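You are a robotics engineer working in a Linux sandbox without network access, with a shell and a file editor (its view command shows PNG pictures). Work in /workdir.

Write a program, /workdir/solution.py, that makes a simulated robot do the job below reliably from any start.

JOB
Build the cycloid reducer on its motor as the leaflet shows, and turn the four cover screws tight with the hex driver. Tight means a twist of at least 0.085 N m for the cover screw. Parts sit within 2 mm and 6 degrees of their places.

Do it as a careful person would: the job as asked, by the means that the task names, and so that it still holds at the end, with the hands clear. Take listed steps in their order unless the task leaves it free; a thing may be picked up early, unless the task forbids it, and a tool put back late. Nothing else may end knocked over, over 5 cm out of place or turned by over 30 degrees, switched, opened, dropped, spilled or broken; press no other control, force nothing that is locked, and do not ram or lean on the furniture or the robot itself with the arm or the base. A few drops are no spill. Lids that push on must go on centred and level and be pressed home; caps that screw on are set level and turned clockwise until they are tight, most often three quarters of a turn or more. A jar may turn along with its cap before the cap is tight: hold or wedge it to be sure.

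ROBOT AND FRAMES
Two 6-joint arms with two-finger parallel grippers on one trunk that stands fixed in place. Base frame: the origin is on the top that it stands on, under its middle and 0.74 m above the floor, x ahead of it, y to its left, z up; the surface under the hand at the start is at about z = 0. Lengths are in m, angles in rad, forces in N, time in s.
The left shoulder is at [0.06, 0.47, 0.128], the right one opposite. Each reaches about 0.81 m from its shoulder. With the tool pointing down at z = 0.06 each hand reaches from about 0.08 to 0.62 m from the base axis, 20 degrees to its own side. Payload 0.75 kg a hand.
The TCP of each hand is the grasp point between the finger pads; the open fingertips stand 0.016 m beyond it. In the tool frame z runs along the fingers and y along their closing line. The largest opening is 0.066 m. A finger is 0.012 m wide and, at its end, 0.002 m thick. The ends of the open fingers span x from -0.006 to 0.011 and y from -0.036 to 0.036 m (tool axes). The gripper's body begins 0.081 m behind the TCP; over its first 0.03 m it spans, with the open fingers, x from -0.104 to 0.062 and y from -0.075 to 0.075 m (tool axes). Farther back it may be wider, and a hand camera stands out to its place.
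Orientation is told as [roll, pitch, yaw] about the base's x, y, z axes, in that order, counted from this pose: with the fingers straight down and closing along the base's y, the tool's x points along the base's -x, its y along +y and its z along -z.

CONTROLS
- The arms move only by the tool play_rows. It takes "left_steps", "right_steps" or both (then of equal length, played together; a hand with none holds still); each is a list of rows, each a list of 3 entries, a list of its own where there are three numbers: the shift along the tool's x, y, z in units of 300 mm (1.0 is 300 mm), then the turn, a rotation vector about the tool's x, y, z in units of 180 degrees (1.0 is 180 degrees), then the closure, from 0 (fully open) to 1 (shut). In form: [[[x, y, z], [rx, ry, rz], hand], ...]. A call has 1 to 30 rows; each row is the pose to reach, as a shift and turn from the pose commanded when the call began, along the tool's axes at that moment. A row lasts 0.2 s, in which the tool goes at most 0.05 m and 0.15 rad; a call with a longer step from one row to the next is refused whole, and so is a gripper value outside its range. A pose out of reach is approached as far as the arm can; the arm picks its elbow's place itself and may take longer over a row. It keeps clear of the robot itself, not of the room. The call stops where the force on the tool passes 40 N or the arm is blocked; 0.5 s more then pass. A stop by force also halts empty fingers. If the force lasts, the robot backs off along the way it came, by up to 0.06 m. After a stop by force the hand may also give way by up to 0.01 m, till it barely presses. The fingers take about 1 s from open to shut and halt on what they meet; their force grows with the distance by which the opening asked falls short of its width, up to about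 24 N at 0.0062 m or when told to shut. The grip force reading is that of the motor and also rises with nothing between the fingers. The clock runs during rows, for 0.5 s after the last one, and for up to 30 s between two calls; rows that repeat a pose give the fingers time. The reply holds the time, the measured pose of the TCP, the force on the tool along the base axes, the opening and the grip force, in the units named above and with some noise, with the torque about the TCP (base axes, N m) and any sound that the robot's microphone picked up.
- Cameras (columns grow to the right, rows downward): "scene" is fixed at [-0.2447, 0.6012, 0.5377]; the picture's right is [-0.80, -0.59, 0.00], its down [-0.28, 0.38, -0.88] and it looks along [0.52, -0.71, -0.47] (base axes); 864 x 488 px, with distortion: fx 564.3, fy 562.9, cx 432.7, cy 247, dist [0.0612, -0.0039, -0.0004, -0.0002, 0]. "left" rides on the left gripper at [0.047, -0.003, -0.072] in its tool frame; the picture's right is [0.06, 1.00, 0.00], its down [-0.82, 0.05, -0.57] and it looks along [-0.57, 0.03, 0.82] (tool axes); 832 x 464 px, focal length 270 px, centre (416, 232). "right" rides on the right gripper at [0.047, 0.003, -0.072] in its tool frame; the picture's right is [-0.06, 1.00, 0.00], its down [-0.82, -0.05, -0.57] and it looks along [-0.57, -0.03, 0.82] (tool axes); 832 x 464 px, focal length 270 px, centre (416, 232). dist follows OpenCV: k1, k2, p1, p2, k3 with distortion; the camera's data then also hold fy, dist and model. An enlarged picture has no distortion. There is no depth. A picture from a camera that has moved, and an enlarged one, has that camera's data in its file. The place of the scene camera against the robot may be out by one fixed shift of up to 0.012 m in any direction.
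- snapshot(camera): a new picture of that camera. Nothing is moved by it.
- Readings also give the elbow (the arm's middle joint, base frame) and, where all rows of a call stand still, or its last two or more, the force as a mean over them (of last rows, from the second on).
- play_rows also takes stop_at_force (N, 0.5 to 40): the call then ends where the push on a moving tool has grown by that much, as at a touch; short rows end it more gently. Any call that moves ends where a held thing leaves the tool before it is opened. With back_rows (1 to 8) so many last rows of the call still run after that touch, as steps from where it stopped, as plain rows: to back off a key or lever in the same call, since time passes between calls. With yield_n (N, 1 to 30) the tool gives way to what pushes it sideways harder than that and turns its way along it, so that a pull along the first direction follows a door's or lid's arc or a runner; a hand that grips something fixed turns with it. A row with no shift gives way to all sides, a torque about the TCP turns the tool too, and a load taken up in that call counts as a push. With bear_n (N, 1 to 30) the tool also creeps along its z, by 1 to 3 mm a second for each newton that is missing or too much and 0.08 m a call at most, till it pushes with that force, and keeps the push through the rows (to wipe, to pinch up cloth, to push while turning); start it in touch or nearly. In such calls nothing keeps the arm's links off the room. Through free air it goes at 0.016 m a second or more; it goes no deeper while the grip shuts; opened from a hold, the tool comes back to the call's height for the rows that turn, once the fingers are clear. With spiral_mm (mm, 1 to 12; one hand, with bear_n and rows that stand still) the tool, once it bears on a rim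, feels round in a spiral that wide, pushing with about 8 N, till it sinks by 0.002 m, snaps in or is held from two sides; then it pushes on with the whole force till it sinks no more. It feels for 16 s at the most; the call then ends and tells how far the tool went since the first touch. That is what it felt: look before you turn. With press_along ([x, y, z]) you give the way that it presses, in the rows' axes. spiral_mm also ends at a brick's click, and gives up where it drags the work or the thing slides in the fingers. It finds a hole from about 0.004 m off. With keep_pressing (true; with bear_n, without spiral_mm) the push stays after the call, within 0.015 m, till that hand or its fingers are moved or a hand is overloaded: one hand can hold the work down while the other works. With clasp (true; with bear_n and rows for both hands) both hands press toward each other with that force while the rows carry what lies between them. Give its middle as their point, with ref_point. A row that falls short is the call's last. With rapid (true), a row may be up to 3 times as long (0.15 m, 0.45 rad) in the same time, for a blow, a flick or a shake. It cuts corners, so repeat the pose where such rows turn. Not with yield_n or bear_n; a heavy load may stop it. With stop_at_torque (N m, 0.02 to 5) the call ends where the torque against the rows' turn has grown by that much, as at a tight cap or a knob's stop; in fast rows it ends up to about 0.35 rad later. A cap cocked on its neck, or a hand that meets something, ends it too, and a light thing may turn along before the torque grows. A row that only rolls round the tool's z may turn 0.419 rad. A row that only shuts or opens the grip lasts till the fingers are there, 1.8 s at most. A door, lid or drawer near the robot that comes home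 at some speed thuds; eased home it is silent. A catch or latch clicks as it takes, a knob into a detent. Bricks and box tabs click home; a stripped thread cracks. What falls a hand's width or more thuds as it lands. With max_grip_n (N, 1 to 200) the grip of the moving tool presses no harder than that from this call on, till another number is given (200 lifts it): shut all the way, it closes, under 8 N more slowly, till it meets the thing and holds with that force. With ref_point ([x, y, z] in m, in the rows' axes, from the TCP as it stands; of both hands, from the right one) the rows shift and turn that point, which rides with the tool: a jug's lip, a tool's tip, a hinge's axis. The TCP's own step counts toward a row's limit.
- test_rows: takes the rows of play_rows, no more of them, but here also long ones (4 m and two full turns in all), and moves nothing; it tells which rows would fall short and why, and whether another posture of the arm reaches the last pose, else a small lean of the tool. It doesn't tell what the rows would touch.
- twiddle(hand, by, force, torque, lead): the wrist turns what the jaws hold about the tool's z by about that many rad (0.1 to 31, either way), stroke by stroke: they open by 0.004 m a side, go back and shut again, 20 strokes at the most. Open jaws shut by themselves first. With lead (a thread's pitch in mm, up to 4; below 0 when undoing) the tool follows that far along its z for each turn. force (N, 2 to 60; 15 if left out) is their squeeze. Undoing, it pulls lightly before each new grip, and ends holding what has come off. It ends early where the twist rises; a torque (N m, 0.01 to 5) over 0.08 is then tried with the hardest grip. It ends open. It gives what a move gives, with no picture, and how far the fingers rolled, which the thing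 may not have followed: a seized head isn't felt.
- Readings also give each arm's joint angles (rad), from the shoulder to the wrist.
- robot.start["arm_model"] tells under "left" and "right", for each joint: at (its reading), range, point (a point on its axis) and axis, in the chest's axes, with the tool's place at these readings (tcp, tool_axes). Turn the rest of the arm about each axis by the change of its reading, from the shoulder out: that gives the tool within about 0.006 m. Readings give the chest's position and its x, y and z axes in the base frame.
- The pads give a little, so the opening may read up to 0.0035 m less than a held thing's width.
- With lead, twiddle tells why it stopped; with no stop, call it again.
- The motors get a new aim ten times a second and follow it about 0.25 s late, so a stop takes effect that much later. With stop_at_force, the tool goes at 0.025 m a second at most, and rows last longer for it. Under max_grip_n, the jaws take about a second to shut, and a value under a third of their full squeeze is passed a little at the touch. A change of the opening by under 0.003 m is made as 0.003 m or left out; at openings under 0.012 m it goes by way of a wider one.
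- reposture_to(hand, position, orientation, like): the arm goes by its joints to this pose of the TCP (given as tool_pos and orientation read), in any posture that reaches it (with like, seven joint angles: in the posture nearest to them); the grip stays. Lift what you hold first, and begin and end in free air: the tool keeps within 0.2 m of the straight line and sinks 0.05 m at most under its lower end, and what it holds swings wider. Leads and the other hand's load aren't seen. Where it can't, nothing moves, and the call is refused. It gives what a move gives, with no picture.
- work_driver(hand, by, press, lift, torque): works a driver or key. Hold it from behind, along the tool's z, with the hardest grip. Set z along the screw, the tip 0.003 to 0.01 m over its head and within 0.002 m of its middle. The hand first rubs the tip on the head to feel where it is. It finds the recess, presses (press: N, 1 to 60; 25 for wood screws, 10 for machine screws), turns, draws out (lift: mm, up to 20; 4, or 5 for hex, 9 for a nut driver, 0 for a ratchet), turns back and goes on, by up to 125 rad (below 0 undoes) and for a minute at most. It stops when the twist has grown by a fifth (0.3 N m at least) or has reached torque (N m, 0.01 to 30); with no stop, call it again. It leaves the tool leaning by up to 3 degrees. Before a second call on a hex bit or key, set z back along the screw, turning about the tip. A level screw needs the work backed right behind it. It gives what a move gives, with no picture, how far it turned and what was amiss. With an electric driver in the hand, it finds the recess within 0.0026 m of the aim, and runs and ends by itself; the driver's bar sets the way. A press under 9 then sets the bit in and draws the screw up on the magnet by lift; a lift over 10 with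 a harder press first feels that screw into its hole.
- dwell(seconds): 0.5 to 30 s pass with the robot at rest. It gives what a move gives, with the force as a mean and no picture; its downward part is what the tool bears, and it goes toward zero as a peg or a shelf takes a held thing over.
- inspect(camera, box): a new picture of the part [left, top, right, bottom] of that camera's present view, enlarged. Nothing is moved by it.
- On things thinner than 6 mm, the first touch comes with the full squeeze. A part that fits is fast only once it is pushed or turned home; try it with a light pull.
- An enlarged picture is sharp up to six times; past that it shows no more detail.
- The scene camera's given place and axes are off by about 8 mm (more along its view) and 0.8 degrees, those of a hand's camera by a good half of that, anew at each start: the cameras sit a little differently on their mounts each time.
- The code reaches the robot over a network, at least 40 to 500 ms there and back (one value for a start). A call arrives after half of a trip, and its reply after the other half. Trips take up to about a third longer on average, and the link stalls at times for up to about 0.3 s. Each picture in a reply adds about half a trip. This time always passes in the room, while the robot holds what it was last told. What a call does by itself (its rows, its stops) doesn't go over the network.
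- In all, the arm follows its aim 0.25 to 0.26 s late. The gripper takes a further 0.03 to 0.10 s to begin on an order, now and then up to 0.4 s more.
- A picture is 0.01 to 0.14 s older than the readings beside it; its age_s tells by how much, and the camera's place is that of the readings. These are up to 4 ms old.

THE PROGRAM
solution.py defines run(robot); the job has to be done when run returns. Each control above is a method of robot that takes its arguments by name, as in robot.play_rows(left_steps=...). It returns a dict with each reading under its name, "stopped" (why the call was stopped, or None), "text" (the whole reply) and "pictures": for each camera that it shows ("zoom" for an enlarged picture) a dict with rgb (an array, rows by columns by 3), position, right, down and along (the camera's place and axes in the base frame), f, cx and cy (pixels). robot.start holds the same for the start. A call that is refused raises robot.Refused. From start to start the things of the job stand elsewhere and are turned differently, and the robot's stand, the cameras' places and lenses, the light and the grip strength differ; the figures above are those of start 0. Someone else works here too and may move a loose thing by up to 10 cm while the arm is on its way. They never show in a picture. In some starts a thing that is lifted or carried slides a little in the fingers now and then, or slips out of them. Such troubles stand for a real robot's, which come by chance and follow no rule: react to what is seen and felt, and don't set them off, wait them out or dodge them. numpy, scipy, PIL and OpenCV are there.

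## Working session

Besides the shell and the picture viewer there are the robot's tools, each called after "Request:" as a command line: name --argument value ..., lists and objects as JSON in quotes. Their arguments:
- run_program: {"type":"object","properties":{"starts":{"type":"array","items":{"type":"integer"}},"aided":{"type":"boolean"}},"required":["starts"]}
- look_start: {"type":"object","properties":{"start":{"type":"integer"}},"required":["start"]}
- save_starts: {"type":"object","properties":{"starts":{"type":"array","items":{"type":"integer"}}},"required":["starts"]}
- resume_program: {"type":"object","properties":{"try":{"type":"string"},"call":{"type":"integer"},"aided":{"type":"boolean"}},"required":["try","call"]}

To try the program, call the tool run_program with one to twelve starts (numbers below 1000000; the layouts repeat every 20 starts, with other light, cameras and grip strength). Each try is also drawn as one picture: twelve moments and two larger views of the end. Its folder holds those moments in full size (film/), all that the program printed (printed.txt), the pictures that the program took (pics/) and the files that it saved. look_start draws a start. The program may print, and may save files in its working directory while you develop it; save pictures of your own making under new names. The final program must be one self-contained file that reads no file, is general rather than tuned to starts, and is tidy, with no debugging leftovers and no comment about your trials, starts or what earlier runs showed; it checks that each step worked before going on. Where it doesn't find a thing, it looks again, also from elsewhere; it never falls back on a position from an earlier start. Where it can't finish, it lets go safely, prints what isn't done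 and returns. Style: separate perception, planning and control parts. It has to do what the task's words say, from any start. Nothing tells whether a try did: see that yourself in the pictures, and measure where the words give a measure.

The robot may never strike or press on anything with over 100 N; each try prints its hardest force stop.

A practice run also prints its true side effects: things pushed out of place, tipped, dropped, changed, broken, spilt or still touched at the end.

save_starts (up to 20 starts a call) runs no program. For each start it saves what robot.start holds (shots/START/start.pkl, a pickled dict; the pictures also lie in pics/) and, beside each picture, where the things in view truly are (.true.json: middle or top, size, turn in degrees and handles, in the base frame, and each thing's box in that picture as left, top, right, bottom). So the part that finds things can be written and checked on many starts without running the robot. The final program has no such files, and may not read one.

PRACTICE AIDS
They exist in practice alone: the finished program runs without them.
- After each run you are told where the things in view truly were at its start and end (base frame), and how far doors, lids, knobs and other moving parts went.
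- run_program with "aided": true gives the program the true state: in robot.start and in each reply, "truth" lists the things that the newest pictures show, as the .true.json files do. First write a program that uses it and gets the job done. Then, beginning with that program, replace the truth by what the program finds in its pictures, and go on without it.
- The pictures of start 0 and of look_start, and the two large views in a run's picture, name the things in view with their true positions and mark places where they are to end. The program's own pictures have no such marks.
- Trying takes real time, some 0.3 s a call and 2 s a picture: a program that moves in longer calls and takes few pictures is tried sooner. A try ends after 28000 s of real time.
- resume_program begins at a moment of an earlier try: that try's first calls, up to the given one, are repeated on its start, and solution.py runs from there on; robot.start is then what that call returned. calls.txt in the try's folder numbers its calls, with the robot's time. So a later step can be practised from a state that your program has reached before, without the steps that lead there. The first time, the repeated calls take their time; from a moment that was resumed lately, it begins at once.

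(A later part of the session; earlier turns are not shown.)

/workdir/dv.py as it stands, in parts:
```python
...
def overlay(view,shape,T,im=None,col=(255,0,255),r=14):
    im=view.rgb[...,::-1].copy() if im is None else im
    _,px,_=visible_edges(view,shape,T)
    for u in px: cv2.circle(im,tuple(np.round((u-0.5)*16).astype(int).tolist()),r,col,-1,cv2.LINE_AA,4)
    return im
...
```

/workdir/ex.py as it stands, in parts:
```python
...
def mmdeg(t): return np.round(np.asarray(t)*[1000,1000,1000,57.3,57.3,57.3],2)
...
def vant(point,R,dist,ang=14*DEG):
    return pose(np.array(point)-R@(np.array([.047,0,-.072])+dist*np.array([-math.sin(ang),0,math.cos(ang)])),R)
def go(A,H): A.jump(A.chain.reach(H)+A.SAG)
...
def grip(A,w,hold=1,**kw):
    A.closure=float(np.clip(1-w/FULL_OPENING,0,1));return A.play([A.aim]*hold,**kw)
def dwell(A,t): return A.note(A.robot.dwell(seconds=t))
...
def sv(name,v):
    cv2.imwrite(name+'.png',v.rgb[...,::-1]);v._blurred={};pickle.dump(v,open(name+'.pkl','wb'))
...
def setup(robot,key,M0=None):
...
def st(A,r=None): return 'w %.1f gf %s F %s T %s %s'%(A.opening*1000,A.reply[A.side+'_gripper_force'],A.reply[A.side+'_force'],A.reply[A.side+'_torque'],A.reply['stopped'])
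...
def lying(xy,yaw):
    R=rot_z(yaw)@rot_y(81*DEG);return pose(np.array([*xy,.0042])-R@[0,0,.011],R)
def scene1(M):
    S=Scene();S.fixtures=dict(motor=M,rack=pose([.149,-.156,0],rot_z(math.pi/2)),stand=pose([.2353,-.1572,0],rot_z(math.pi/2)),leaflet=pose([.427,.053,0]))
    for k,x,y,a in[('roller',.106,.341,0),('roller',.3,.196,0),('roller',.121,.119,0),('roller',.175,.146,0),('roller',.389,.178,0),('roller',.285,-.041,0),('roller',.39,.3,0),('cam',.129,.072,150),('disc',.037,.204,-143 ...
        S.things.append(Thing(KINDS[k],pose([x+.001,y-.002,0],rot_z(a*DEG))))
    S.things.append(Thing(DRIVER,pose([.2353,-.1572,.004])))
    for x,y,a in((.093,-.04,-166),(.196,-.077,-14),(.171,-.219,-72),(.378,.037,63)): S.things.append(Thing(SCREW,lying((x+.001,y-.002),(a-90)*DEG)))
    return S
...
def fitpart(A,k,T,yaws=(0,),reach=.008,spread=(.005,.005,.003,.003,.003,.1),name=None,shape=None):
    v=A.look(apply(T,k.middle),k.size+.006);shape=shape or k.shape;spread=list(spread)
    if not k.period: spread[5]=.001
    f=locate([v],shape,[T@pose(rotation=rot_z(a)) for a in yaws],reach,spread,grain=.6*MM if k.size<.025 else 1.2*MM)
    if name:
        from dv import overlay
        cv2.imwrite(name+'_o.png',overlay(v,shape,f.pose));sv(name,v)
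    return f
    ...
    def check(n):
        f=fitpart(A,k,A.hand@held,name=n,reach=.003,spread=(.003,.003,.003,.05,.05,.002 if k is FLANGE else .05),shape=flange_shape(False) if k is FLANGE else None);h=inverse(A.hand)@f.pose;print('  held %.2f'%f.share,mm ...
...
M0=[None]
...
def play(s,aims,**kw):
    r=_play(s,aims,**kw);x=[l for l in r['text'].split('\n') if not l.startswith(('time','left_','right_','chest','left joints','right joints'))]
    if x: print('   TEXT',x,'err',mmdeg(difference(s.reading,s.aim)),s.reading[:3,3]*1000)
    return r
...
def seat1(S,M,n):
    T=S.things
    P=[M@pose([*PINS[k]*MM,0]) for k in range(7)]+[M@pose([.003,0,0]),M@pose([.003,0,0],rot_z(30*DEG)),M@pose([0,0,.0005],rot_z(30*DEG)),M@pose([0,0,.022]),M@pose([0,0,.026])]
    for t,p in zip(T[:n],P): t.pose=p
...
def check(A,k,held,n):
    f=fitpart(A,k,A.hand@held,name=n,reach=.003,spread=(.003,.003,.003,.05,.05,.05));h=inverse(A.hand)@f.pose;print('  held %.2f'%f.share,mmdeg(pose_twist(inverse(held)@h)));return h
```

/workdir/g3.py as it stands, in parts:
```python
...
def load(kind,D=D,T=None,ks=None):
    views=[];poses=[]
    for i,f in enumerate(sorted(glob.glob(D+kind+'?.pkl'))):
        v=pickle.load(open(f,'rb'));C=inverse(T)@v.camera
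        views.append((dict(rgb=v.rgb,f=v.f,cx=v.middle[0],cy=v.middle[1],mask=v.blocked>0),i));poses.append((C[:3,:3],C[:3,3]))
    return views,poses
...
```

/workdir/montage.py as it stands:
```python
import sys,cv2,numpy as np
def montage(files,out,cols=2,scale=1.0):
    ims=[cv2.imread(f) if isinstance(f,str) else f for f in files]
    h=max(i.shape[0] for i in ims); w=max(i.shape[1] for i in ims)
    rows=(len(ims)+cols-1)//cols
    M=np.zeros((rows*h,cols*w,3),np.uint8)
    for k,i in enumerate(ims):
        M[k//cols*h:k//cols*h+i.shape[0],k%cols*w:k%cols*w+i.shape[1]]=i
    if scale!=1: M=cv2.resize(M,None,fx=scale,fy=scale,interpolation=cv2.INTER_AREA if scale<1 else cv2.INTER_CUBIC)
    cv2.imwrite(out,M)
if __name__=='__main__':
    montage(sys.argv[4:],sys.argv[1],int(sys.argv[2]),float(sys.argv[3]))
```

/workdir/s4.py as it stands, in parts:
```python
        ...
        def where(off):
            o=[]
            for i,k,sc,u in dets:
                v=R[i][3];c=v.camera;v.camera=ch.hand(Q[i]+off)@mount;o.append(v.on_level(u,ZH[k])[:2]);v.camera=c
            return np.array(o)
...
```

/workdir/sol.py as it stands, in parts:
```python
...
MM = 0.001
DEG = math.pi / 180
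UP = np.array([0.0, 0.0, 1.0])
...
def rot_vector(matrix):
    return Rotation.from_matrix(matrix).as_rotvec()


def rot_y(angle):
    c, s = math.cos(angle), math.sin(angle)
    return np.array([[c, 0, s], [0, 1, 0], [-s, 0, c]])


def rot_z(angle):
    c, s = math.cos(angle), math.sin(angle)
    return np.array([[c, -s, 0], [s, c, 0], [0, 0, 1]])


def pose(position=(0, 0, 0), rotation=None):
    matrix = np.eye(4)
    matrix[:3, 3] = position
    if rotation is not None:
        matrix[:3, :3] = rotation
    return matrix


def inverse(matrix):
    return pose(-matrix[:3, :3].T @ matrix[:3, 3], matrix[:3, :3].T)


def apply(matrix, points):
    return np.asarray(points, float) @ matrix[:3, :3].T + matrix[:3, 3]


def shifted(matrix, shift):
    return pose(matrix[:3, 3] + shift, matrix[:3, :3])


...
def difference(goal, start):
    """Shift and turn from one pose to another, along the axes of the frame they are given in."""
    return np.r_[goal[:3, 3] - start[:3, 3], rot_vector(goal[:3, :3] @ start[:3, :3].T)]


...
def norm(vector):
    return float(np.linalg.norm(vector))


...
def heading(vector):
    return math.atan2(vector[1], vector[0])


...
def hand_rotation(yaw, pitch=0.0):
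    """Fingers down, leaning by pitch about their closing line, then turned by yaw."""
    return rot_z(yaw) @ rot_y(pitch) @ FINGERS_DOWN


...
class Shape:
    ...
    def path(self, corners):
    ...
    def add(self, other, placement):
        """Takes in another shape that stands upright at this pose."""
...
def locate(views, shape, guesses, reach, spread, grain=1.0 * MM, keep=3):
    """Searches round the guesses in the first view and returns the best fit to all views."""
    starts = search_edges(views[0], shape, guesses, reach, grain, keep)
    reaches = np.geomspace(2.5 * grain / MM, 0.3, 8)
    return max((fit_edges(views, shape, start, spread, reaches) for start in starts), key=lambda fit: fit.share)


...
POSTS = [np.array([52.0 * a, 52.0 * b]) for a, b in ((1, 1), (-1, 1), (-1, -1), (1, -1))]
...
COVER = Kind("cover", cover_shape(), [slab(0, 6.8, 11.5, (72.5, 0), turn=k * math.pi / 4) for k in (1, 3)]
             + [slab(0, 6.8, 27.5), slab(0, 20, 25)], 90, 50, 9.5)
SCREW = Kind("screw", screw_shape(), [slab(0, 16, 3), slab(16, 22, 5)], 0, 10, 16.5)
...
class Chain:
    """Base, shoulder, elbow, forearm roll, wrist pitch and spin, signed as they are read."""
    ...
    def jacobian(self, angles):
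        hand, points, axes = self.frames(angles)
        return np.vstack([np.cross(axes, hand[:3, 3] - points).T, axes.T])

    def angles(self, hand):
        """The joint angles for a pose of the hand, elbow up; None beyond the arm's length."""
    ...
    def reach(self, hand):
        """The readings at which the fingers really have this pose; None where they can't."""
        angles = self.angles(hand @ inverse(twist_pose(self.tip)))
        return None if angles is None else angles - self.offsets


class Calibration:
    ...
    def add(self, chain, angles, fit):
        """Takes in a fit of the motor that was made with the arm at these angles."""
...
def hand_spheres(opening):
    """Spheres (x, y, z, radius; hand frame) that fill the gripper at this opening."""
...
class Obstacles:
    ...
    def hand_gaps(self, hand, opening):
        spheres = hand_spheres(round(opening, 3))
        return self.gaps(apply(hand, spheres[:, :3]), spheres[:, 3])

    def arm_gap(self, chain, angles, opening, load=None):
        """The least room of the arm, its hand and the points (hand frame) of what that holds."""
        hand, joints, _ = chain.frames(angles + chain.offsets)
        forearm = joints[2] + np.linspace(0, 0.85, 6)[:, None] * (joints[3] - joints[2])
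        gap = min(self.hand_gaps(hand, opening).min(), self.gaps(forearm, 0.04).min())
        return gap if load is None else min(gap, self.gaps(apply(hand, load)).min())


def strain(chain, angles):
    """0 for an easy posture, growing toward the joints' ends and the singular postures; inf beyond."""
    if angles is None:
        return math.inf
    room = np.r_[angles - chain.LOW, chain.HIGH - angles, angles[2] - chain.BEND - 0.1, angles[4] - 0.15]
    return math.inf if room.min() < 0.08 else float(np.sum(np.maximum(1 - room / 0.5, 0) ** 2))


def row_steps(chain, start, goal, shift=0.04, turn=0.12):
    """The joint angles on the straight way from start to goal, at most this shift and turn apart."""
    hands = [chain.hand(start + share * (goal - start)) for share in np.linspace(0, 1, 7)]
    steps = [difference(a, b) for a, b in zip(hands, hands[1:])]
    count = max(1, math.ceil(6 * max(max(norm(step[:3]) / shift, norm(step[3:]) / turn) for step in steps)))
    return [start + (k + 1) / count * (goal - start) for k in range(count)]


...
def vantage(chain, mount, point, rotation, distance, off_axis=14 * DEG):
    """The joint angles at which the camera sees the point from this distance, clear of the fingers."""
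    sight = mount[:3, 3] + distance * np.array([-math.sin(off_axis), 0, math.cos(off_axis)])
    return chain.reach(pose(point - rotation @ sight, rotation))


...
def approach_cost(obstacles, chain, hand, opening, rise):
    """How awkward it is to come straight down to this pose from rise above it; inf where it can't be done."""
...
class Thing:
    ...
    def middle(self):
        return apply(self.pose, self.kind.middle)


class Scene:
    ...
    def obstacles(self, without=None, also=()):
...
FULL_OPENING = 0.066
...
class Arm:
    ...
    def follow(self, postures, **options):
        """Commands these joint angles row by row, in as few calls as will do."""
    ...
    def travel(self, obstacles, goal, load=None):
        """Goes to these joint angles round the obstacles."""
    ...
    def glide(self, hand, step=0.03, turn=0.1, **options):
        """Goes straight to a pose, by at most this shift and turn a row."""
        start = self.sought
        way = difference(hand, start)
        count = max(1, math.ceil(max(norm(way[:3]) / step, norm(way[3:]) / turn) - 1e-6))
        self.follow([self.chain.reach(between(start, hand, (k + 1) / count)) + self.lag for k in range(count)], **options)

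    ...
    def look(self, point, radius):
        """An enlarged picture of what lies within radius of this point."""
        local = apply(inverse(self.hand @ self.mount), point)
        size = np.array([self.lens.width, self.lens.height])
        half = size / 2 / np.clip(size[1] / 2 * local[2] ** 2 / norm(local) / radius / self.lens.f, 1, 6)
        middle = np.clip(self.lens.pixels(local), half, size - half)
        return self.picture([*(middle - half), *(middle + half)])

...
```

Request:
resume_program --try "023_start1" --call 322

```text
start 1: the program ran to its end; ended at 401 s after 39 calls; force stops 1, the hardest at 45 N; side effects: none; picture: runs/024_start1/film.png
truly, at the start (base frame, m): ring roller middle [0.106, 0.341, 0.008], turned -65.0 degrees; ring roller middle [0.3, 0.196, 0.008], turned 143.0 degrees; ring roller middle [0.121, 0.119, 0.008], turned 72.0 degrees; ring roller middle [0.175, 0.146, 0.008], turned -127.0 degrees; ring roller middle [0.389, 0.178, 0.008], turned 81.0 degrees; ring roller middle [0.285, -0.041, 0.008], turned -165.0 degrees; ring roller middle [0.39, 0.3, 0.008], turned 36.0 degrees; eccentric cam middle [0.129, 0.072, 0.009], turned 150.0 degrees; cycloid disc middle [0.037, 0.204, 0.009], turned -173.0 degrees; output flange middle [0.221, 0.356, 0.025], turned 56.0 degrees; output bearing middle [0.353, -0.18, 0.006], turned 85.0 degrees; reducer cover middle [0.37, -0.313, 0.01], turned -113.0 degrees; cover screw middle [0.093, -0.04, 0.004], turned -166.0 degrees; cover screw middle [0.196, -0.077, 0.004], turned -14.0 degrees; cover screw middle [0.171, -0.219, 0.004], turned -72.0 degrees; cover screw middle [0.378, 0.037, 0.004], turned 63.0 degrees
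truly, at the end (base frame, m): ring roller middle [0.27, 0.026, 0.068], turned -15.0 degrees; ring roller middle [0.305, 0.042, 0.068], turned 129.0 degrees; ring roller middle [0.313, 0.08, 0.068], turned 97.0 degrees; ring roller middle [0.289, 0.109, 0.068], turned -112.0 degrees; ring roller middle [0.251, 0.109, 0.068], turned 63.0 degrees; ring roller middle [0.227, 0.079, 0.068], turned -166.0 degrees; ring roller middle [0.236, 0.042, 0.068], turned -9.0 degrees; cycloid disc middle [0.27, 0.067, 0.069], turned -151.0 degrees; output flange middle [0.27, 0.07, 0.086], turned 28.0 degrees; output bearing middle [0.27, 0.07, 0.088], turned 112.0 degrees; reducer cover middle [0.269, 0.07, 0.096], turned -90.0 degrees; cover screw middle [0.093, -0.04, 0.004], turned -166.0 degrees; cover screw middle [0.196, -0.077, 0.004], turned -14.0 degrees; cover screw middle [0.171, -0.219, 0.004], turned -72.0 degrees; cover screw middle [0.378, 0.037, 0.004], turned 63.0 degrees; stubby hex driver middle [0.235, -0.155, 0.067], turned -90.0 degrees
50.7 gf 31.9 F [8.4, 21.9, 1.6] T [-0.23, 0.01, 0.0] None
   TEXT ['stops so far: 1, the hardest at 45 N'] err [ -0.06  -0.96 -24.85  -2.76   1.     0.19] [268.4  71.3 124.5]
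14 [-1.37 -0.13  7.74 -0.76  0.45  0.07] w 50.7 gf 32.2 F [7.7, 21.3, 1.6] T [-0.21, 0.0, 0.01] None
   TEXT ['stops so far: 1, the hardest at 45 N'] err [  0.68  -1.3  -24.56  -2.79   0.95   0.15] [269.2  71.1 120.8]
10 [-0.57 -0.35  4.05 -0.79  0.41  0.03] w 50.7 gf 32.6 F [7.6, 20.0, 1.5] T [-0.25, 0.01, -0.01] None
   TEXT ['stops so far: 1, the hardest at 45 N'] err [  0.51  -1.83 -24.16  -2.72   1.05   0.08] [269.1  70.7 117.2]
6 [-0.73 -0.73  0.44 -0.72  0.5  -0.04] w 50.7 gf 32.3 F [8.0, 19.7, 1.7] T [-0.27, -0.02, -0.04] None
   TEXT ['stops so far: 1, the hardest at 45 N'] err [  0.54  -1.56 -20.46  -2.34   0.79   0.22] [269.2  71.1 116.9]
2 [-0.52 -0.14  0.12 -0.35  0.25  0.1 ] w 50.7 gf 32.2 F [7.6, 19.5, 3.6] T [-0.3, -0.06, -0.01] None
   TEXT ['stops so far: 1, the hardest at 45 N'] err [  0.37  -1.79 -16.46  -2.     0.69   0.15] [269.1  71.  116.9]
-2 [-0.59 -0.06  0.11  0.01  0.15  0.03] w 50.7 gf 32.5 F [5.8, 16.7, 5.3] T [-0.4, -0.1, -0.06] None
   TEXT ['stops so far: 1, the hardest at 45 N'] err [  0.2   -1.92 -12.87  -1.69   0.62   0.09] [269.   71.  116.5]
-6 [-0.67  0.1  -0.31  0.31  0.08 -0.04] w 50.7 gf 32.7 F [5.9, 14.5, 7.7] T [-0.37, -0.05, -0.04] None
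   TEXT ['stops so far: 1, the hardest at 45 N'] err [ 0.33 -1.85 -8.87 -1.33  0.44  0.07] [269.2  71.2 116.5]
-10 [-0.4   0.49 -0.32  0.67 -0.1  -0.07] w 50.7 gf 32.0 F [4.9, 12.8, 9.2] T [-0.38, 0.09, -0.04] None
   TEXT ['stops so far: 1, the hardest at 45 N'] err [ 0.26 -1.88 -4.97 -0.94  0.31 -0.12] [269.2  71.3 116.4]
-14 [-0.35  0.8  -0.43  1.07 -0.23 -0.25] w 50.7 gf 32.2 F [2.9, 8.6, 11.8] T [-0.4, 0.03, -0.08] None
   TEXT ['stops so far: 1, the hardest at 45 N'] err [ 0.19 -2.11 -0.97 -0.38  0.2  -0.16] [269.2  71.2 116.4]
-18 [-0.33  0.98 -0.46  1.63 -0.34 -0.28] w 50.7 gf 32.4 F [4.0, 8.4, 12.3] T [-0.38, 0.06, -0.1] None
  held 0.86 [ 0.53 -0.18  0.28 -0.32 -1.64  0.77]
[-0.51  0.45 -0.19 -0.01 -0.01  0.49]
   TEXT ['stops so far: 1, the hardest at 45 N'] err [ -0.2   -3.64 -12.74  -1.08   0.41  -0.2 ] [268.5  69.1 122.2]
   TEXT ['stops so far: 1, the hardest at 45 N'] err [ -0.7   -4.94 -12.44  -1.57   0.6   -0.11] [268.   67.8 122.5]
   TEXT ['stops so far: 1, the hardest at 45 N'] err [-0.2  -4.25 -9.69 -1.07  0.44 -0.38] [267.7  66.8 175.2]
  end 0.90 [-0.71 -0.39 -0.05 -0.06 -0.07  0.1 ]
```

```bash
cd /workdir
tail -1 runs/024_start1/calls.txt; sed -i "s/if not l.startswith(('time',/if not l.startswith(('stops so far','time',/" ex.py
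cat >> ex.py <<'E'

def screw_grasp(flip,lean):
    """hand in the frame of a lying screw"""
    p=-lean if flip else lean;R=hand_rotation(math.pi*flip,p);corner=np.array([8.6,0,17.] if flip else [-1.25,0,16.7])*MM
    T=pose(rotation=rot_y(81*DEG));head=apply(T,[0,0,.019])
    return inverse(T)@pose(head-.004*UP-R@corner,R)
def plan_screw(S,arms,t,targets):
    O=S.obstacles(t);out=[]
    for A in arms:
        for flip,leans in((0,(10,20,30)),(1,(10,20,30,40))):
            for lean in leans:
                G=screw_grasp(flip,lean*DEG);a=approach_cost(Obstacles0(O),A.chain,t.pose@G,.02,.03)
                if a==math.inf: continue
                for i,T in targets:
                    for y in np.arange(24)*15*DEG:
                        b=approach_cost(O,A.chain,T@pose(rotation=rot_z(y))@G,.02,.035)
                        if b<math.inf: out.append((a+b-.5*lean*DEG,A,flip,lean,i,y))
    return sorted(out,key=lambda x:x[0])
def Obstacles0(O): return O
def relag(A,H):
    A.lag=A.chain.angles(A.aim)-A.angles
def settle2(A,H,n=2,v=True):
    q=A.chain.reach(H);rates=np.linalg.solve(A.chain.jacobian(q),[0,0,-1,0,0,0]);sg=np.where(np.abs(rates)>.3,np.sign(rates),1)
    lag=A.SAG+sg*A.FRICTION
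    for k in range(n):
        ps=row_steps(A.chain,A.chain.angles(A.aim),q+lag-sg*A.SLACK)
        A.follow(ps+[q+lag-sg*A.SLACK*x for x in(1,1,1,.6,.3,.12,.04,0)]);A.lag=lag
        if v: print('  settle',mmdeg(difference(A.hand,H)))
        lag=lag+(q-A.angles)
E
cat > t8.py <<'E'
from ex import *
class A_: pass
d,M=pickle.load(open('v/cal1.pkl','rb'));arms=[]
for s,x in zip(('left','right'),d):
    A=A_();A.side=s;A.chain=Chain(s);A.chain.offsets,A.chain.tip,A.mount=x;arms.append(A)
S=scene1(M);seat1(S,M,12)
tg=[(i,M@pose([*POSTS[i]*MM,.025])) for i in range(4)]
print([ (T[:3,3]).round(3) for _,T in tg])
for t in S.things[13:]:
    t0=time.time();o=plan_screw(S,arms,t,tg);print(t.pose[:3,3].round(3),len(o),time.time()-t0)
    seen=set()
    for c,A,flip,lean,i,y in o:
        if (A.side,flip,i) not in seen: seen.add((A.side,flip,i));print('   %.2f'%c,A.side,flip,lean,i,round(y/DEG))
E
python3 t8.py
```

```text
361 400.7 s reposture_to
[array([0.32, 0.02, 0.09]), array([0.32, 0.12, 0.09]), array([0.22, 0.12, 0.09]), array([0.22, 0.02, 0.09])]
[ 0.1  -0.05  0.  ] 0 0.011972427368164062
[ 0.2  -0.07  0.  ] 0 0.003172636032104492
[ 0.18 -0.22  0.  ] 0 0.004842996597290039
[0.37 0.04 0.  ] 22 0.062116384506225586
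   1.44 left 1 10 2 105
   1.45 left 1 10 1 330
   1.47 left 1 10 3 75
```

```bash
cd /workdir && cat >> t8.py <<'E'
for t in S.things[13:]:
  O=S.obstacles(t)
  for A in arms:
    for flip,lean in((0,10),(0,30),(1,20),(1,30),(1,40)):
        H=t.pose@screw_grasp(flip,lean*DEG);q=A.chain.reach(H);g=O.hand_gaps(H,.02);sp=hand_spheres(.02)
        print(t.pose[:2,3],A.side,flip,lean,q,'%.2f'%strain(A.chain,q),'gap %.1f'%(g.min()*1000),sp[g.argmin()]*1000)
E
python3 t8.py | tail -40
```

```text
[ 0.1  -0.05] left 0 10 [ 1.51  0.54  1.52 -0.05  0.93 -2.98] inf gap -9.7 [ -4.  60. -98.  22.]
[ 0.1  -0.05] left 0 30 [ 1.55  0.4   1.87 -0.31  0.4  -2.71] 0.35 gap -24.6 [ -4.  60. -98.  22.]
[ 0.1  -0.05] left 1 20 [ 1.53  0.47  1.67 -0.13  0.69  0.24] 0.00 gap -20.4 [ 24. -60. -98.  22.]
[ 0.1  -0.05] left 1 30 [ 1.55  0.41  1.84 -0.31  0.43  0.42] 0.20 gap -30.7 [ 24. -60. -98.  22.]
[ 0.1  -0.05] left 1 40 [ 1.57  0.37  1.98 -1.02  0.21  1.15] inf gap -26.4 [ -4. -60. -98.  22.]
[ 0.1  -0.05] right 0 10 [ 1.51  0.54  1.51 -0.02  1.26 -0.25] 0.00 gap -9.7 [ -4.  60. -98.  22.]
[ 0.1  -0.05] right 0 30 [ 1.55  0.81  1.11 -0.1   1.73 -0.22] 0.03 gap -24.6 [ -4.  60. -98.  22.]
[ 0.1  -0.05] right 1 20 [ 1.53  0.64  1.36 -0.06  1.47  2.92] 0.53 gap -20.4 [ 24. -60. -98.  22.]
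[ 0.1  -0.05] right 1 30 [ 1.55  0.77  1.16 -0.1   1.71  2.92] 0.56 gap -30.7 [ 24. -60. -98.  22.]
[ 0.1  -0.05] right 1 40 [ 1.57  0.93  0.93 -0.14  1.95  2.92] 0.95 gap -26.4 [ -4. -60. -98.  22.]
[ 0.2  -0.07] left 0 10 None inf gap -1.1 [ -4.  60. -98.  22.]
[ 0.2  -0.07] left 0 30 None inf gap -33.3 [ -4.  60. -98.  22.]
[ 0.2  -0.07] left 1 20 None inf gap -31.1 [ 24. -60. -98.  22.]
[ 0.2  -0.07] left 1 30 None inf gap -24.7 [ -4. -60. -98.  22.]
[ 0.2  -0.07] left 1 40 None inf gap -30.6 [ -4. -60. -98.  22.]
[ 0.2  -0.07] right 0 10 [1.22 0.26 1.98 0.06 0.71 3.05] inf gap -1.1 [ -4.  60. -98.  22.]
[ 0.2  -0.07] right 0 30 [1.19 0.15 2.28 0.35 0.2  2.75] inf gap -33.3 [ -4.  60. -98.  22.]
[ 0.2  -0.07] right 1 20 [ 1.21  0.2   2.1   0.12  0.49 -0.16] 0.11 gap -31.1 [ 24. -60. -98.  22.]
[ 0.2  -0.07] right 1 30 [ 1.19  0.15  2.25  0.32  0.23 -0.36] inf gap -24.7 [ -4. -60. -98.  22.]
[ 0.2  -0.07] right 1 40 [ 1.18  0.14  2.38  2.23  0.11 -2.29] inf gap -30.6 [ -4. -60. -98.  22.]
[ 0.18 -0.22] left 0 10 None inf gap -5.6 [ -4.74 -15.8    8.     0.  ]
[ 0.18 -0.22] left 0 30 None inf gap -7.2 [ -4.74 -15.8    8.     0.  ]
[ 0.18 -0.22] left 1 20 None inf gap -5.4 [10.33 15.8   8.    0.  ]
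[ 0.18 -0.22] left 1 30 None inf gap -6.6 [10.33 15.8   8.    0.  ]
[ 0.18 -0.22] left 1 40 None inf gap -7.2 [10.33 15.8   8.    0.  ]
[ 0.18 -0.22] right 0 10 [ 1.28 -0.07  2.45 -0.21  0.67 -1.97] 0.00 gap -5.6 [ -4.74 -15.8    8.     0.  ]
[ 0.18 -0.22] right 0 30 [ 1.55 -0.08  2.58 -0.87  0.65 -1.13] 0.00 gap -7.2 [ -4.74 -15.8    8.     0.  ]
[ 0.18 -0.22] right 1 20 [ 1.38 -0.1   2.51 -0.5   0.62  1.52] 0.00 gap -5.4 [10.33 15.8   8.    0.  ]
[ 0.18 -0.22] right 1 30 [ 1.52 -0.09  2.58 -0.85  0.65  1.95] 0.00 gap -6.6 [10.33 15.8   8.    0.  ]
[ 0.18 -0.22] right 1 40 [ 1.67 -0.03  2.62 -1.12  0.75  2.34] 0.00 gap -7.2 [10.33 15.8   8.    0.  ]
[0.37 0.04] left 0 10 [0.9  0.97 0.71 0.06 1.64 0.38] 0.29 gap -18.4 [ -80.    0. -125.   35.]
[0.37 0.04] left 0 30 None inf gap -52.4 [ -80.    0. -125.   35.]
[0.37 0.04] left 1 20 None inf gap -2.5 [ 24. -60. -98.  22.]
[0.37 0.04] left 1 30 None inf gap -21.0 [ 24. -60. -98.  22.]
[0.37 0.04] left 1 40 None inf gap -39.2 [ 24. -60. -98.  22.]
[0.37 0.04] right 0 10 None inf gap -18.4 [ -80.    0. -125.   35.]
[0.37 0.04] right 0 30 None inf gap -52.4 [ -80.    0. -125.   35.]
[0.37 0.04] right 1 20 None inf gap -2.5 [ 24. -60. -98.  22.]
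[0.37 0.04] right 1 30 None inf gap -21.0 [ 24. -60. -98.  22.]
[0.37 0.04] right 1 40 None inf gap -39.2 [ 24. -60. -98.  22.]
```

```bash
cd /workdir && cat >> ex.py <<'E'
def see_screw(S,A,t,R0,name):
    O=S.obstacles();best=(math.inf,None)
    for y in np.arange(24)*15*DEG:
        for p in (0,-.2,.2,-.4,.4):
            R=hand_rotation(y,p);q=vantage(A.chain,A.mount,t.middle,R,.14);c=strain(A.chain,q)+.3*norm(rot_vector(R@R0.T))
            if c<best[0] and O.arm_gap(A.chain,q,A.opening)>.012: best=(c,q)
    A.travel(O,best[1]);v=A.look(t.middle,.03);yaw=heading(t.pose[:3,2])
    f=locate([v],SCREW.shape,[lying(t.middle[:2],yaw+a) for a in np.arange(0,360,15)*DEG],.012,[.001,.005,.005,.2,.02,.01],grain=.6*MM)
    from dv import overlay
    cv2.imwrite(name+'_o.png',overlay(v,SCREW.shape,f.pose));print('  screw %.2f'%f.share,apply(f.pose,SCREW.middle)*1000,heading(f.pose[:3,2])/DEG,math.acos(f.pose[2,2])/DEG)
    t.pose=lying(apply(f.pose,SCREW.middle)[:2],heading(f.pose[:3,2]))
def take_screw(S,A,t,G,name):
    H=t.pose@G;A.travel(S.obstacles(),A.chain.reach(shifted(H,.03*UP)));A.grip(.02);settle2(A,shifted(H,.014*UP))
    f=fitpart(A,SCREW,t.pose,name=name+'_b',reach=.003,spread=(.002,.002,.002,.03,.01,.01));print('  near %.2f'%f.share,mmdeg(difference(f.pose,t.pose)))
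    A.glide(H,.003);print('  at',mmdeg(difference(A.hand,H)),st(A));A.grip(0);print('  shut',mmdeg(difference(A.hand,H)),st(A));held=inverse(A.hand)@t.pose
    A.glide(shifted(H,.035*UP));return check(A,SCREW,held,name+'_c')
E
cat > solution.py <<'E'
import sys
sys.path.insert(0,'/workdir')
from ex import *
def run(robot):
    L,R,M=setup(robot,1,(.27,.07));S=scene1(M);M0[0]=M;T=S.things;seat1(S,M,12)
    A=L;t=T[16];G=screw_grasp(1,10*DEG);A.grip(FULL_OPENING)
    see_screw(S,A,t,(t.pose@G)[:3,:3],'s0');print('cost',approach_cost(S.obstacles(t),A.chain,t.pose@G,.02,.03))
    held=take_screw(S,A,t,G,'s0')
    P=lying((.3,.28),heading(A.chain.shoulder-[.3,.28,0]));H=P@inverse(held)
    A.travel(S.obstacles(t),A.chain.reach(shifted(H,.03*UP)),apply(held,SCREW.points));settle2(A,shifted(H,.014*UP));A.glide(H,.003);print('  down',mmdeg(difference(A.hand,H)),st(A))
    A.grip(.02);A.glide(shifted(H,.04*UP));t.pose=P;A.grip(FULL_OPENING)
    G=screw_grasp(1,40*DEG);see_screw(S,A,t,(t.pose@G)[:3,:3],'s1');held=take_screw(S,A,t,G,'s1')
    o=[x for x in plan_screw(S,[A],t,[(i,M@pose([*POSTS[i]*MM,.025])) for i in (2,)]) if x[2]==1 and x[3]==40];print([(round(x[0],2),round(x[5]/DEG)) for x in o])
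    target=M@pose([*POSTS[2]*MM,.0327],rot_z(o[0][5]));H=target@inverse(held)
    A.travel(S.obstacles(t),A.chain.reach(shifted(H,.03*UP)),apply(held,SCREW.points));held=check(A,SCREW,held,'s1_d')
    pickle.dump((held,target),open('/workdir/v/held.pkl','wb'));H=target@inverse(held)
    settle2(A,shifted(H,.012*UP),4);sv('over',A.look(target[:3,3]+.01*UP,.025))
E
```

```text
(no output)
```

Request:
resume_program --try "024_start1" --call 361

```text
start 1: the program crashed; ended at 454 s after 33 calls; force stops 0; side effects: none; picture: runs/025_start1/film.png
truly, at the start (base frame, m): ring roller middle [0.106, 0.341, 0.008], turned -65.0 degrees; ring roller middle [0.3, 0.196, 0.008], turned 143.0 degrees; ring roller middle [0.121, 0.119, 0.008], turned 72.0 degrees; ring roller middle [0.175, 0.146, 0.008], turned -127.0 degrees; ring roller middle [0.389, 0.178, 0.008], turned 81.0 degrees; ring roller middle [0.285, -0.041, 0.008], turned -165.0 degrees; ring roller middle [0.39, 0.3, 0.008], turned 36.0 degrees; eccentric cam middle [0.129, 0.072, 0.009], turned 150.0 degrees; cycloid disc middle [0.037, 0.204, 0.009], turned -173.0 degrees; output flange middle [0.221, 0.356, 0.025], turned 56.0 degrees; output bearing middle [0.353, -0.18, 0.006], turned 85.0 degrees; reducer cover middle [0.37, -0.313, 0.01], turned -113.0 degrees; cover screw middle [0.093, -0.04, 0.004], turned -166.0 degrees; cover screw middle [0.196, -0.077, 0.004], turned -14.0 degrees; cover screw middle [0.171, -0.219, 0.004], turned -72.0 degrees; cover screw middle [0.378, 0.037, 0.004], turned 63.0 degrees
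truly, at the end (base frame, m): ring roller middle [0.27, 0.026, 0.068], turned -15.0 degrees; ring roller middle [0.305, 0.042, 0.068], turned 129.0 degrees; ring roller middle [0.313, 0.08, 0.068], turned 97.0 degrees; ring roller middle [0.289, 0.109, 0.068], turned -112.0 degrees; ring roller middle [0.251, 0.109, 0.068], turned 63.0 degrees; ring roller middle [0.227, 0.079, 0.068], turned -166.0 degrees; cycloid disc middle [0.27, 0.067, 0.069], turned -151.0 degrees; output flange middle [0.27, 0.07, 0.086], turned 28.0 degrees; output bearing middle [0.27, 0.07, 0.088], turned 112.0 degrees; reducer cover middle [0.27, 0.069, 0.096], turned -90.0 degrees; cover screw middle [0.093, -0.04, 0.004], turned -166.0 degrees; cover screw middle [0.196, -0.077, 0.004], turned -14.0 degrees; cover screw middle [0.171, -0.219, 0.004], turned -72.0 degrees; cover screw middle [0.298, 0.283, 0.004], turned -100.0 degrees; leaflet middle [0.519, 0.064, 0.133], turned -91.0 degrees; stubby hex driver middle [0.235, -0.155, 0.067], turned -90.0 degrees
 7.8 gf 33.0 F [1.0, -0.6, 4.2] T [0.16, 0.27, 0.05] None
  screw 0.84 [300.84 281.01   2.33] 139.12372434502106 80.91323386252392
   TEXT ["left hand out of reach, approached as far as the arm can: row 1 (row 1: the arm can't take that pose from this posture; short by 0.015 m and 0.07 rad)"] err [-3.49  2.24 -7.77  0.82  1.16 -0.08] [296.3 284.4  55.9]
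  settle [ 5.48 -1.56 21.6  -0.45 -1.21  0.13]
   TEXT ["left hand out of reach, approached as far as the arm can: row 1 (row 1: the arm can't take that pose from this posture; short by 0.005 m and 0.0 rad)"] err [-0.83  1.37 -2.26  0.32  0.29  0.05] [297.7 284.3  54.1]
  settle [ 6.19 -1.37 19.2  -0.24 -1.2   0.04]
  near 0.93 [-0.02 -0.46 -1.56 -0.07 -0.09  0.04]
Traceback (most recent call last):
  File "solution.py", line 12, in run
    G=screw_grasp(1,40*DEG);see_screw(S,A,t,(t.pose@G)[:3,:3],'s1');held=take_screw(S,A,t,G,'s1')
                                                                         ~~~~~~~~~~^^^^^^^^^^^^^^
  File "/workdir/ex.py", line 203, in take_screw
    A.glide(H,.003);print('  at',mmdeg(difference(A.hand,H)),st(A));A.grip(0);print('  shut',mmdeg(difference(A.hand,H)),st(A));held=inverse(A.hand)@t.pose
    ~~~~~~~^^^^^^^^
  File "/workdir/sol.py", line 1022, in glide
    self.follow([self.chain.reach(between(start, hand, (k + 1) / count)) + self.lag for k in range(count)], **options)
    ~~~~~~~~~~~^^^^^^^^^^^^^^^^^^^^^^^^^^^^^^^^^^^^^^^^^^^^^^^^^^^^^^^^^^^^^^^^^^^^^^^^^^^^^^^^^^^^^^^^^^^^^^^^^^^^^^^
  File "/workdir/sol.py", line 987, in follow
    self.play(aims, **options)
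    ~~~~~~~~~^^^^^^^^^^^^^^^^^
  File "/workdir/ex.py", line 135, in play
    r=_play(s,aims,**kw);x=[l for l in r['text'].split('\n') if not l.startswith(('stops so far','time','left_','right_','chest','left joints','right joints'))]
  File "/workdir/sol.py", line 965, in play
    reply = self.note(self.robot.play_rows(**{self.side + "_steps": rows}, **options))
                      ~~~~~~~~~~~~~~~~~~~~^^^^^^^^^^^^^^^^^^^^^^^^^^^^^^^^^^^^^^^^^^^
Refused: row 1 steps farther than a row can; nothing moved
```

```bash
cd /workdir && head -20 runs/025_start1/printed.txt | cut -c1-170; python3 - <<'E'
s=open('solution.py').read()
s=s.replace("P=lying((.3,.28),heading(A.chain.shoulder-[.3,.28,0]));H=","O=S.obstacles(t);G2=screw_grasp(1,40*DEG);P=min((lying((x,y),a*DEG) for x in(.25,.3,.35,.4) for y in(.2,.25,.3,.35) for a in range(0,360,30)),key=lambda P:approach_cost(O,A.chain,P@G2,.02,.03)+approach_cost(O,A.chain,P@G,.02,.03)-.1*min(1,A.chain.reach(P@G2)[4]) if A.chain.reach(P@G2) is not None else 9);print(P[:3,3],heading(P[:3,2])/DEG,A.chain.reach(P@G2));H=")
open('solution.py','w').write(s)
E
```

```text
  screw 0.46 [378.43  33.43   3.19] -107.27202834864292 82.11592234149451
cost inf
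  settle [ 0.38  0.15 -1.07 -0.17 -0.09  0.25]
  settle [-0.32 -0.54 -1.41  0.2   0.24 -0.24]
  near 0.53 [ 0.78  0.76 -1.94 -0.13 -0.23 -1.6 ]
  at [-0.54 -1.24  3.92 -0.14  0.3  -0.53] w 20.4 gf 0.0 F [3.1, -4.3, 10.8] T [0.08, 0.74, -0.03] None
  shut [-0.54 -1.34  3.93 -0.23  0.22 -0.55] w 7.8 gf 32.5 F [1.2, -1.3, 10.3] T [-0.04, 0.55, -0.04] None
  held 0.92 [ 0.66  0.59 -0.65  2.58 -1.04 -0.  ]
  settle [ 1.24 -1.27  1.38 -0.32 -0.21  0.23]
  settle [ 0.95  0.02  0.36  0.04 -0.14 -0.19]
  down [-0.53  0.58  1.18 -0.04 -0.07 -0.03] w 7.8 gf 33.0 F [1.0, -0.6, 4.2] T [0.16, 0.27, 0.05] None
  screw 0.84 [300.84 281.01   2.33] 139.12372434502106 80.91323386252392
   TEXT ["left hand out of reach, approached as far as the arm can: row 1 (row 1: the arm can't take that pose from this posture; short by 0.015 m and 0.07 rad)"] err [-3
  settle [ 5.48 -1.56 21.6  -0.45 -1.21  0.13]
   TEXT ["left hand out of reach, approached as far as the arm can: row 1 (row 1: the arm can't take that pose from this posture; short by 0.005 m and 0.0 rad)"] err [-0.
  settle [ 6.19 -1.37 19.2  -0.24 -1.2   0.04]
  near 0.93 [-0.02 -0.46 -1.56 -0.07 -0.09  0.04]
Traceback (most recent call last):
```

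Request:
resume_program --try "024_start1" --call 361

```text
start 1: the program ran to its end; ended at 474 s after 44 calls; force stops 0; side effects: cy screw4 is still touched; picture: runs/026_start1/film.png
truly, at the start (base frame, m): ring roller middle [0.106, 0.341, 0.008], turned -65.0 degrees; ring roller middle [0.3, 0.196, 0.008], turned 143.0 degrees; ring roller middle [0.121, 0.119, 0.008], turned 72.0 degrees; ring roller middle [0.175, 0.146, 0.008], turned -127.0 degrees; ring roller middle [0.389, 0.178, 0.008], turned 81.0 degrees; ring roller middle [0.285, -0.041, 0.008], turned -165.0 degrees; ring roller middle [0.39, 0.3, 0.008], turned 36.0 degrees; eccentric cam middle [0.129, 0.072, 0.009], turned 150.0 degrees; cycloid disc middle [0.037, 0.204, 0.009], turned -173.0 degrees; output flange middle [0.221, 0.356, 0.025], turned 56.0 degrees; output bearing middle [0.353, -0.18, 0.006], turned 85.0 degrees; reducer cover middle [0.37, -0.313, 0.01], turned -113.0 degrees; cover screw middle [0.093, -0.04, 0.004], turned -166.0 degrees; cover screw middle [0.196, -0.077, 0.004], turned -14.0 degrees; cover screw middle [0.171, -0.219, 0.004], turned -72.0 degrees; cover screw middle [0.378, 0.037, 0.004], turned 63.0 degrees
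truly, at the end (base frame, m): ring roller middle [0.27, 0.026, 0.068], turned -15.0 degrees; ring roller middle [0.305, 0.042, 0.068], turned 129.0 degrees; ring roller middle [0.313, 0.08, 0.068], turned 97.0 degrees; ring roller middle [0.289, 0.109, 0.068], turned -112.0 degrees; ring roller middle [0.251, 0.109, 0.068], turned 63.0 degrees; ring roller middle [0.227, 0.079, 0.068], turned -166.0 degrees; cycloid disc middle [0.27, 0.067, 0.069], turned -151.0 degrees; output flange middle [0.27, 0.07, 0.086], turned 28.0 degrees; output bearing middle [0.27, 0.07, 0.088], turned 112.0 degrees; reducer cover middle [0.27, 0.069, 0.096], turned -90.0 degrees; cover screw middle [0.093, -0.04, 0.004], turned -166.0 degrees; cover screw middle [0.196, -0.077, 0.004], turned -14.0 degrees; cover screw middle [0.171, -0.219, 0.004], turned -72.0 degrees; cover screw middle [0.219, 0.122, 0.118], turned -57.0 degrees; stubby hex driver middle [0.235, -0.155, 0.067], turned -90.0 degrees; leaflet middle [0.519, 0.064, 0.133], turned -91.0 degrees
  screw 0.50 [378.18  33.55   3.61] -108.77740276543649 81.48490927063807
cost inf
  settle [ 0.1   0.52 -1.56 -0.25 -0.03  0.34]
  settle [-0.21 -0.98  0.31  0.2   0.15 -0.24]
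  near 0.52 [-1.2   0.67 -0.39 -0.33 -0.07 -1.1 ]
  at [-0.23 -1.68  4.03 -0.09  0.2  -0.76] w 20.6 gf 0.0 F [5.6, -9.0, 11.3] T [0.12, 0.79, -0.02] None
  shut [-0.04 -2.08  4.15 -0.26  0.08 -0.67] w 7.8 gf 32.8 F [5.6, -8.7, 12.3] T [0.14, 0.63, 0.02] None
  held 0.96 [ 1.04  0.83  0.01  0.73 -0.01 -0.  ]
[0.35 0.31 0.  ] -90.00000000000001 [ 0.81  0.49  1.77 -0.46  1.47  2.53]
  settle [ 1.26 -0.43  0.3  -0.23 -0.35  0.23]
  settle [ 0.96 -0.33  0.67  0.13 -0.03  0.06]
   TEXT ['stopped in row 5 (left hand): the held thing left the tool; the commanded pose is now the measured one'] err [ 0.16  1.65 -1.56  0.22  0.06  0.04] [348.7 299.7  27.8]
  down [-0.27 -1.52  2.69  0.01 -0.02  0.19] w 0.0 gf 22.6 F [2.2, -1.0, 1.1] T [-0.03, 0.06, 0.09] stopped in row 5 (left hand): the held thing left the tool; the commanded pose is now the measured one
  screw 0.96 [354.22 298.67   2.55] -92.05257235072438 80.50065333741327
  settle [ 0.86 -2.14  1.2  -0.61 -0.32  0.17]
  settle [-0.14  0.6  -1.76  0.2   0.21  0.07]
  near 0.96 [ 0.18  0.62 -1.38  0.44 -0.03 -0.06]
  at [-1.02  0.89 -1.05  0.08  0.23  0.09] w 20.6 gf 0.0 F [1.6, -1.7, 4.7] T [0.27, 0.16, 0.11] None
  shut [-0.62  0.89 -1.25  0.06  0.1   0.21] w 8.7 gf 33.0 F [1.7, -2.2, 4.9] T [0.02, 0.11, 0.15] None
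  held 0.98 [ 0.46 -0.49 -0.93  0.63  1.7   0.  ]
[(np.float64(-0.24), 285), (np.float64(-0.23), 120), (np.float64(-0.23), 135), (np.float64(-0.23), 300), (np.float64(-0.22), 105), (np.float64(-0.22), 315), (np.float64(-0.22), 90), (np.float64(-0.21), 330), (np.float64(-0.21), 75), (np.float64(-0.21), 345), (np.float64(-0.2), 60), (np.float64(-0.2), 270), (np.float64(-0.19), 0), (np.float64(-0.1), 45), (np.float64(-0.09), 150), (np.float64(-0.0), 255), (np.float64(0.15), 15), (np.float64(0.17), 165), (np.float64(0.28), 240), (np.float64(0.44), 30)]
  held 0.97 [-0.77  0.1  -0.71  0.5   3.33  0.  ]
  settle [ 0.88  0.06 -0.79  0.11 -0.4  -0.04]
  settle [-0.43 -0.63  0.9  -0.25  0.17 -0.08]
  settle [ 1.29  0.76  0.1   0.09 -0.11  0.03]
  settle [ 0.19  0.57 -0.3   0.05 -0.12  0.07]
```

```bash
cd /workdir && python3 montage.py v/m.png 2 0.8 runs/026_start1/s0_o.png runs/026_start1/s0_c_o.png runs/026_start1/s1_o.png runs/026_start1/s1_b_o.png runs/026_start1/s1_c_o.png runs/026_start1/over.png; tail -2 runs/026_start1/calls.txt
```

```text
404 473.4 s play_rows
405 473.5 s inspect
```

View /workdir/v/m.png

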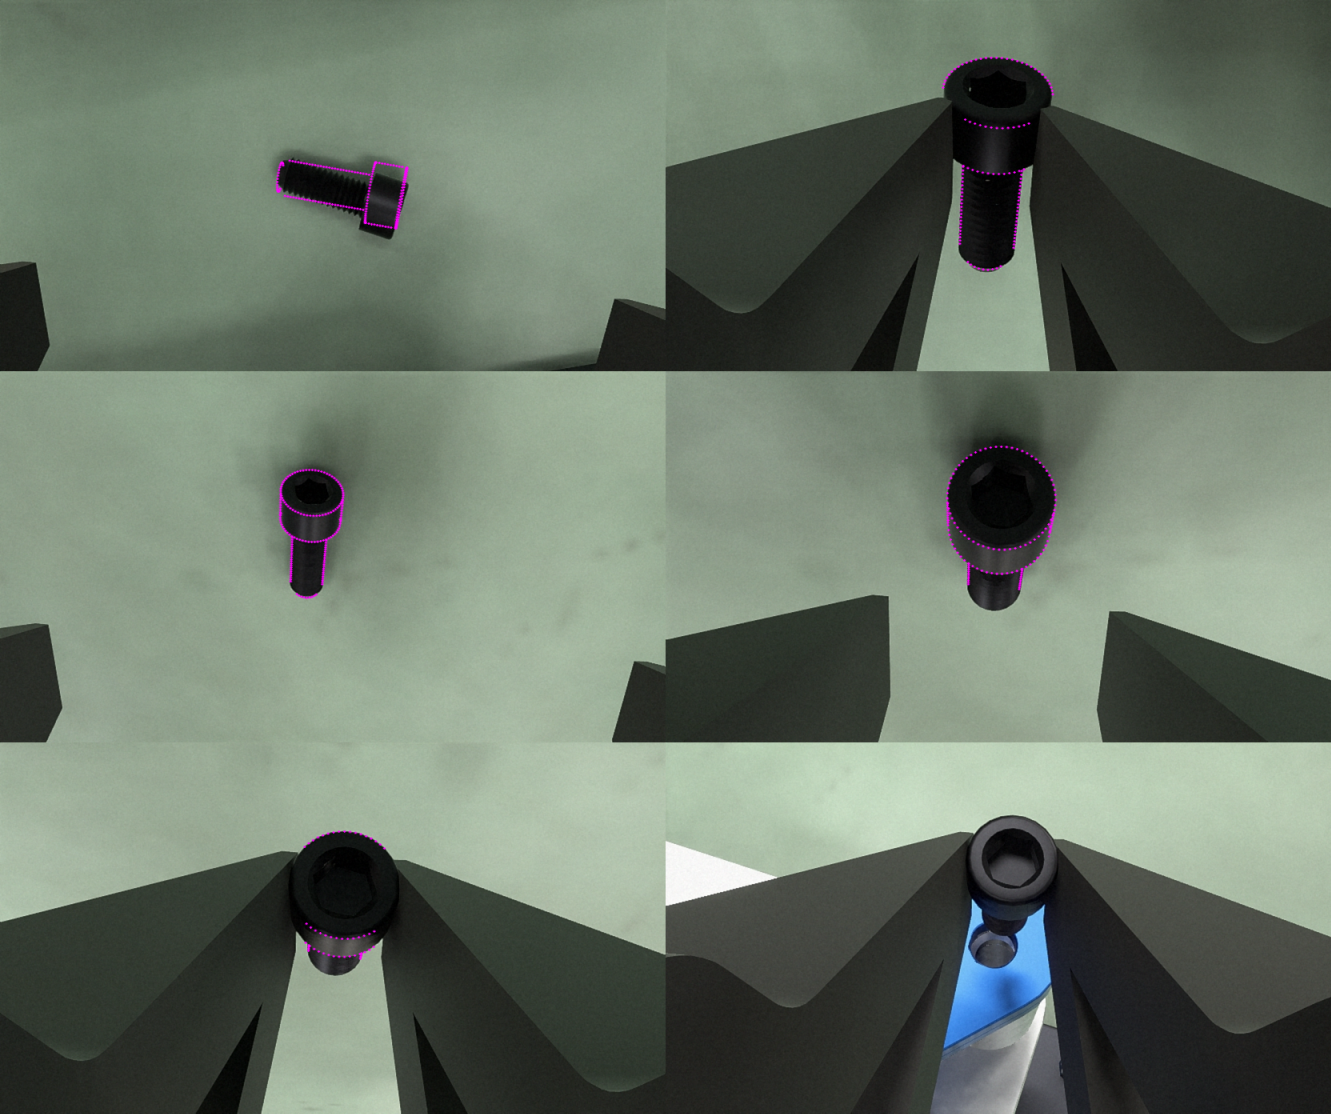

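```bash
cd /workdir && cat > solution.py <<'E'
import sys
sys.path.insert(0,'/workdir')
from ex import *
def run(robot):
    L,R,M=setup(robot,1,(.27,.07));S=scene1(M);M0[0]=M;T=S.things;seat1(S,M,12)
    A=L;A.closure=1;held,target=pickle.load(open('/workdir/v/held.pkl','rb'));H=target@inverse(held)
    go(A,shifted(H,.03*UP));settle2(A,shifted(H,.008*UP),2);z=.008
    for i in range(9):
        z-=.002;A.glide(shifted(H,z*UP),.001);print('%.0f'%(z*1000),mmdeg(difference(A.hand,H)),st(A));sv('d%d'%i,A.look(target[:3,3]+.01*UP,.025))
    A.grip(.018);dwell(A,1);sv('open',A.look(target[:3,3]+.01*UP,.025));A.glide(shifted(A.sought,.04*UP));A.grip(FULL_OPENING)
    for k,(y,p) in enumerate(((0,-.6),(1.5,-.6))):
        go(A,vant(target[:3,3],hand_rotation(y-.8,p),.15));dwell(A,.5);v=A.look(target[:3,3],.025)
        f=locate([v],SCREW.shape,[shifted(target,-d*UP) for d in(.003,.006,.009,.012,.015)],.003,[.001,.001,.005,.05,.05,.001],grain=.5*MM)
        from dv import overlay
        cv2.imwrite('e%d.png'%k,overlay(v,SCREW.shape,f.pose));print(f.share,mmdeg(difference(f.pose,target)))
E
```

```text
(no output)
```

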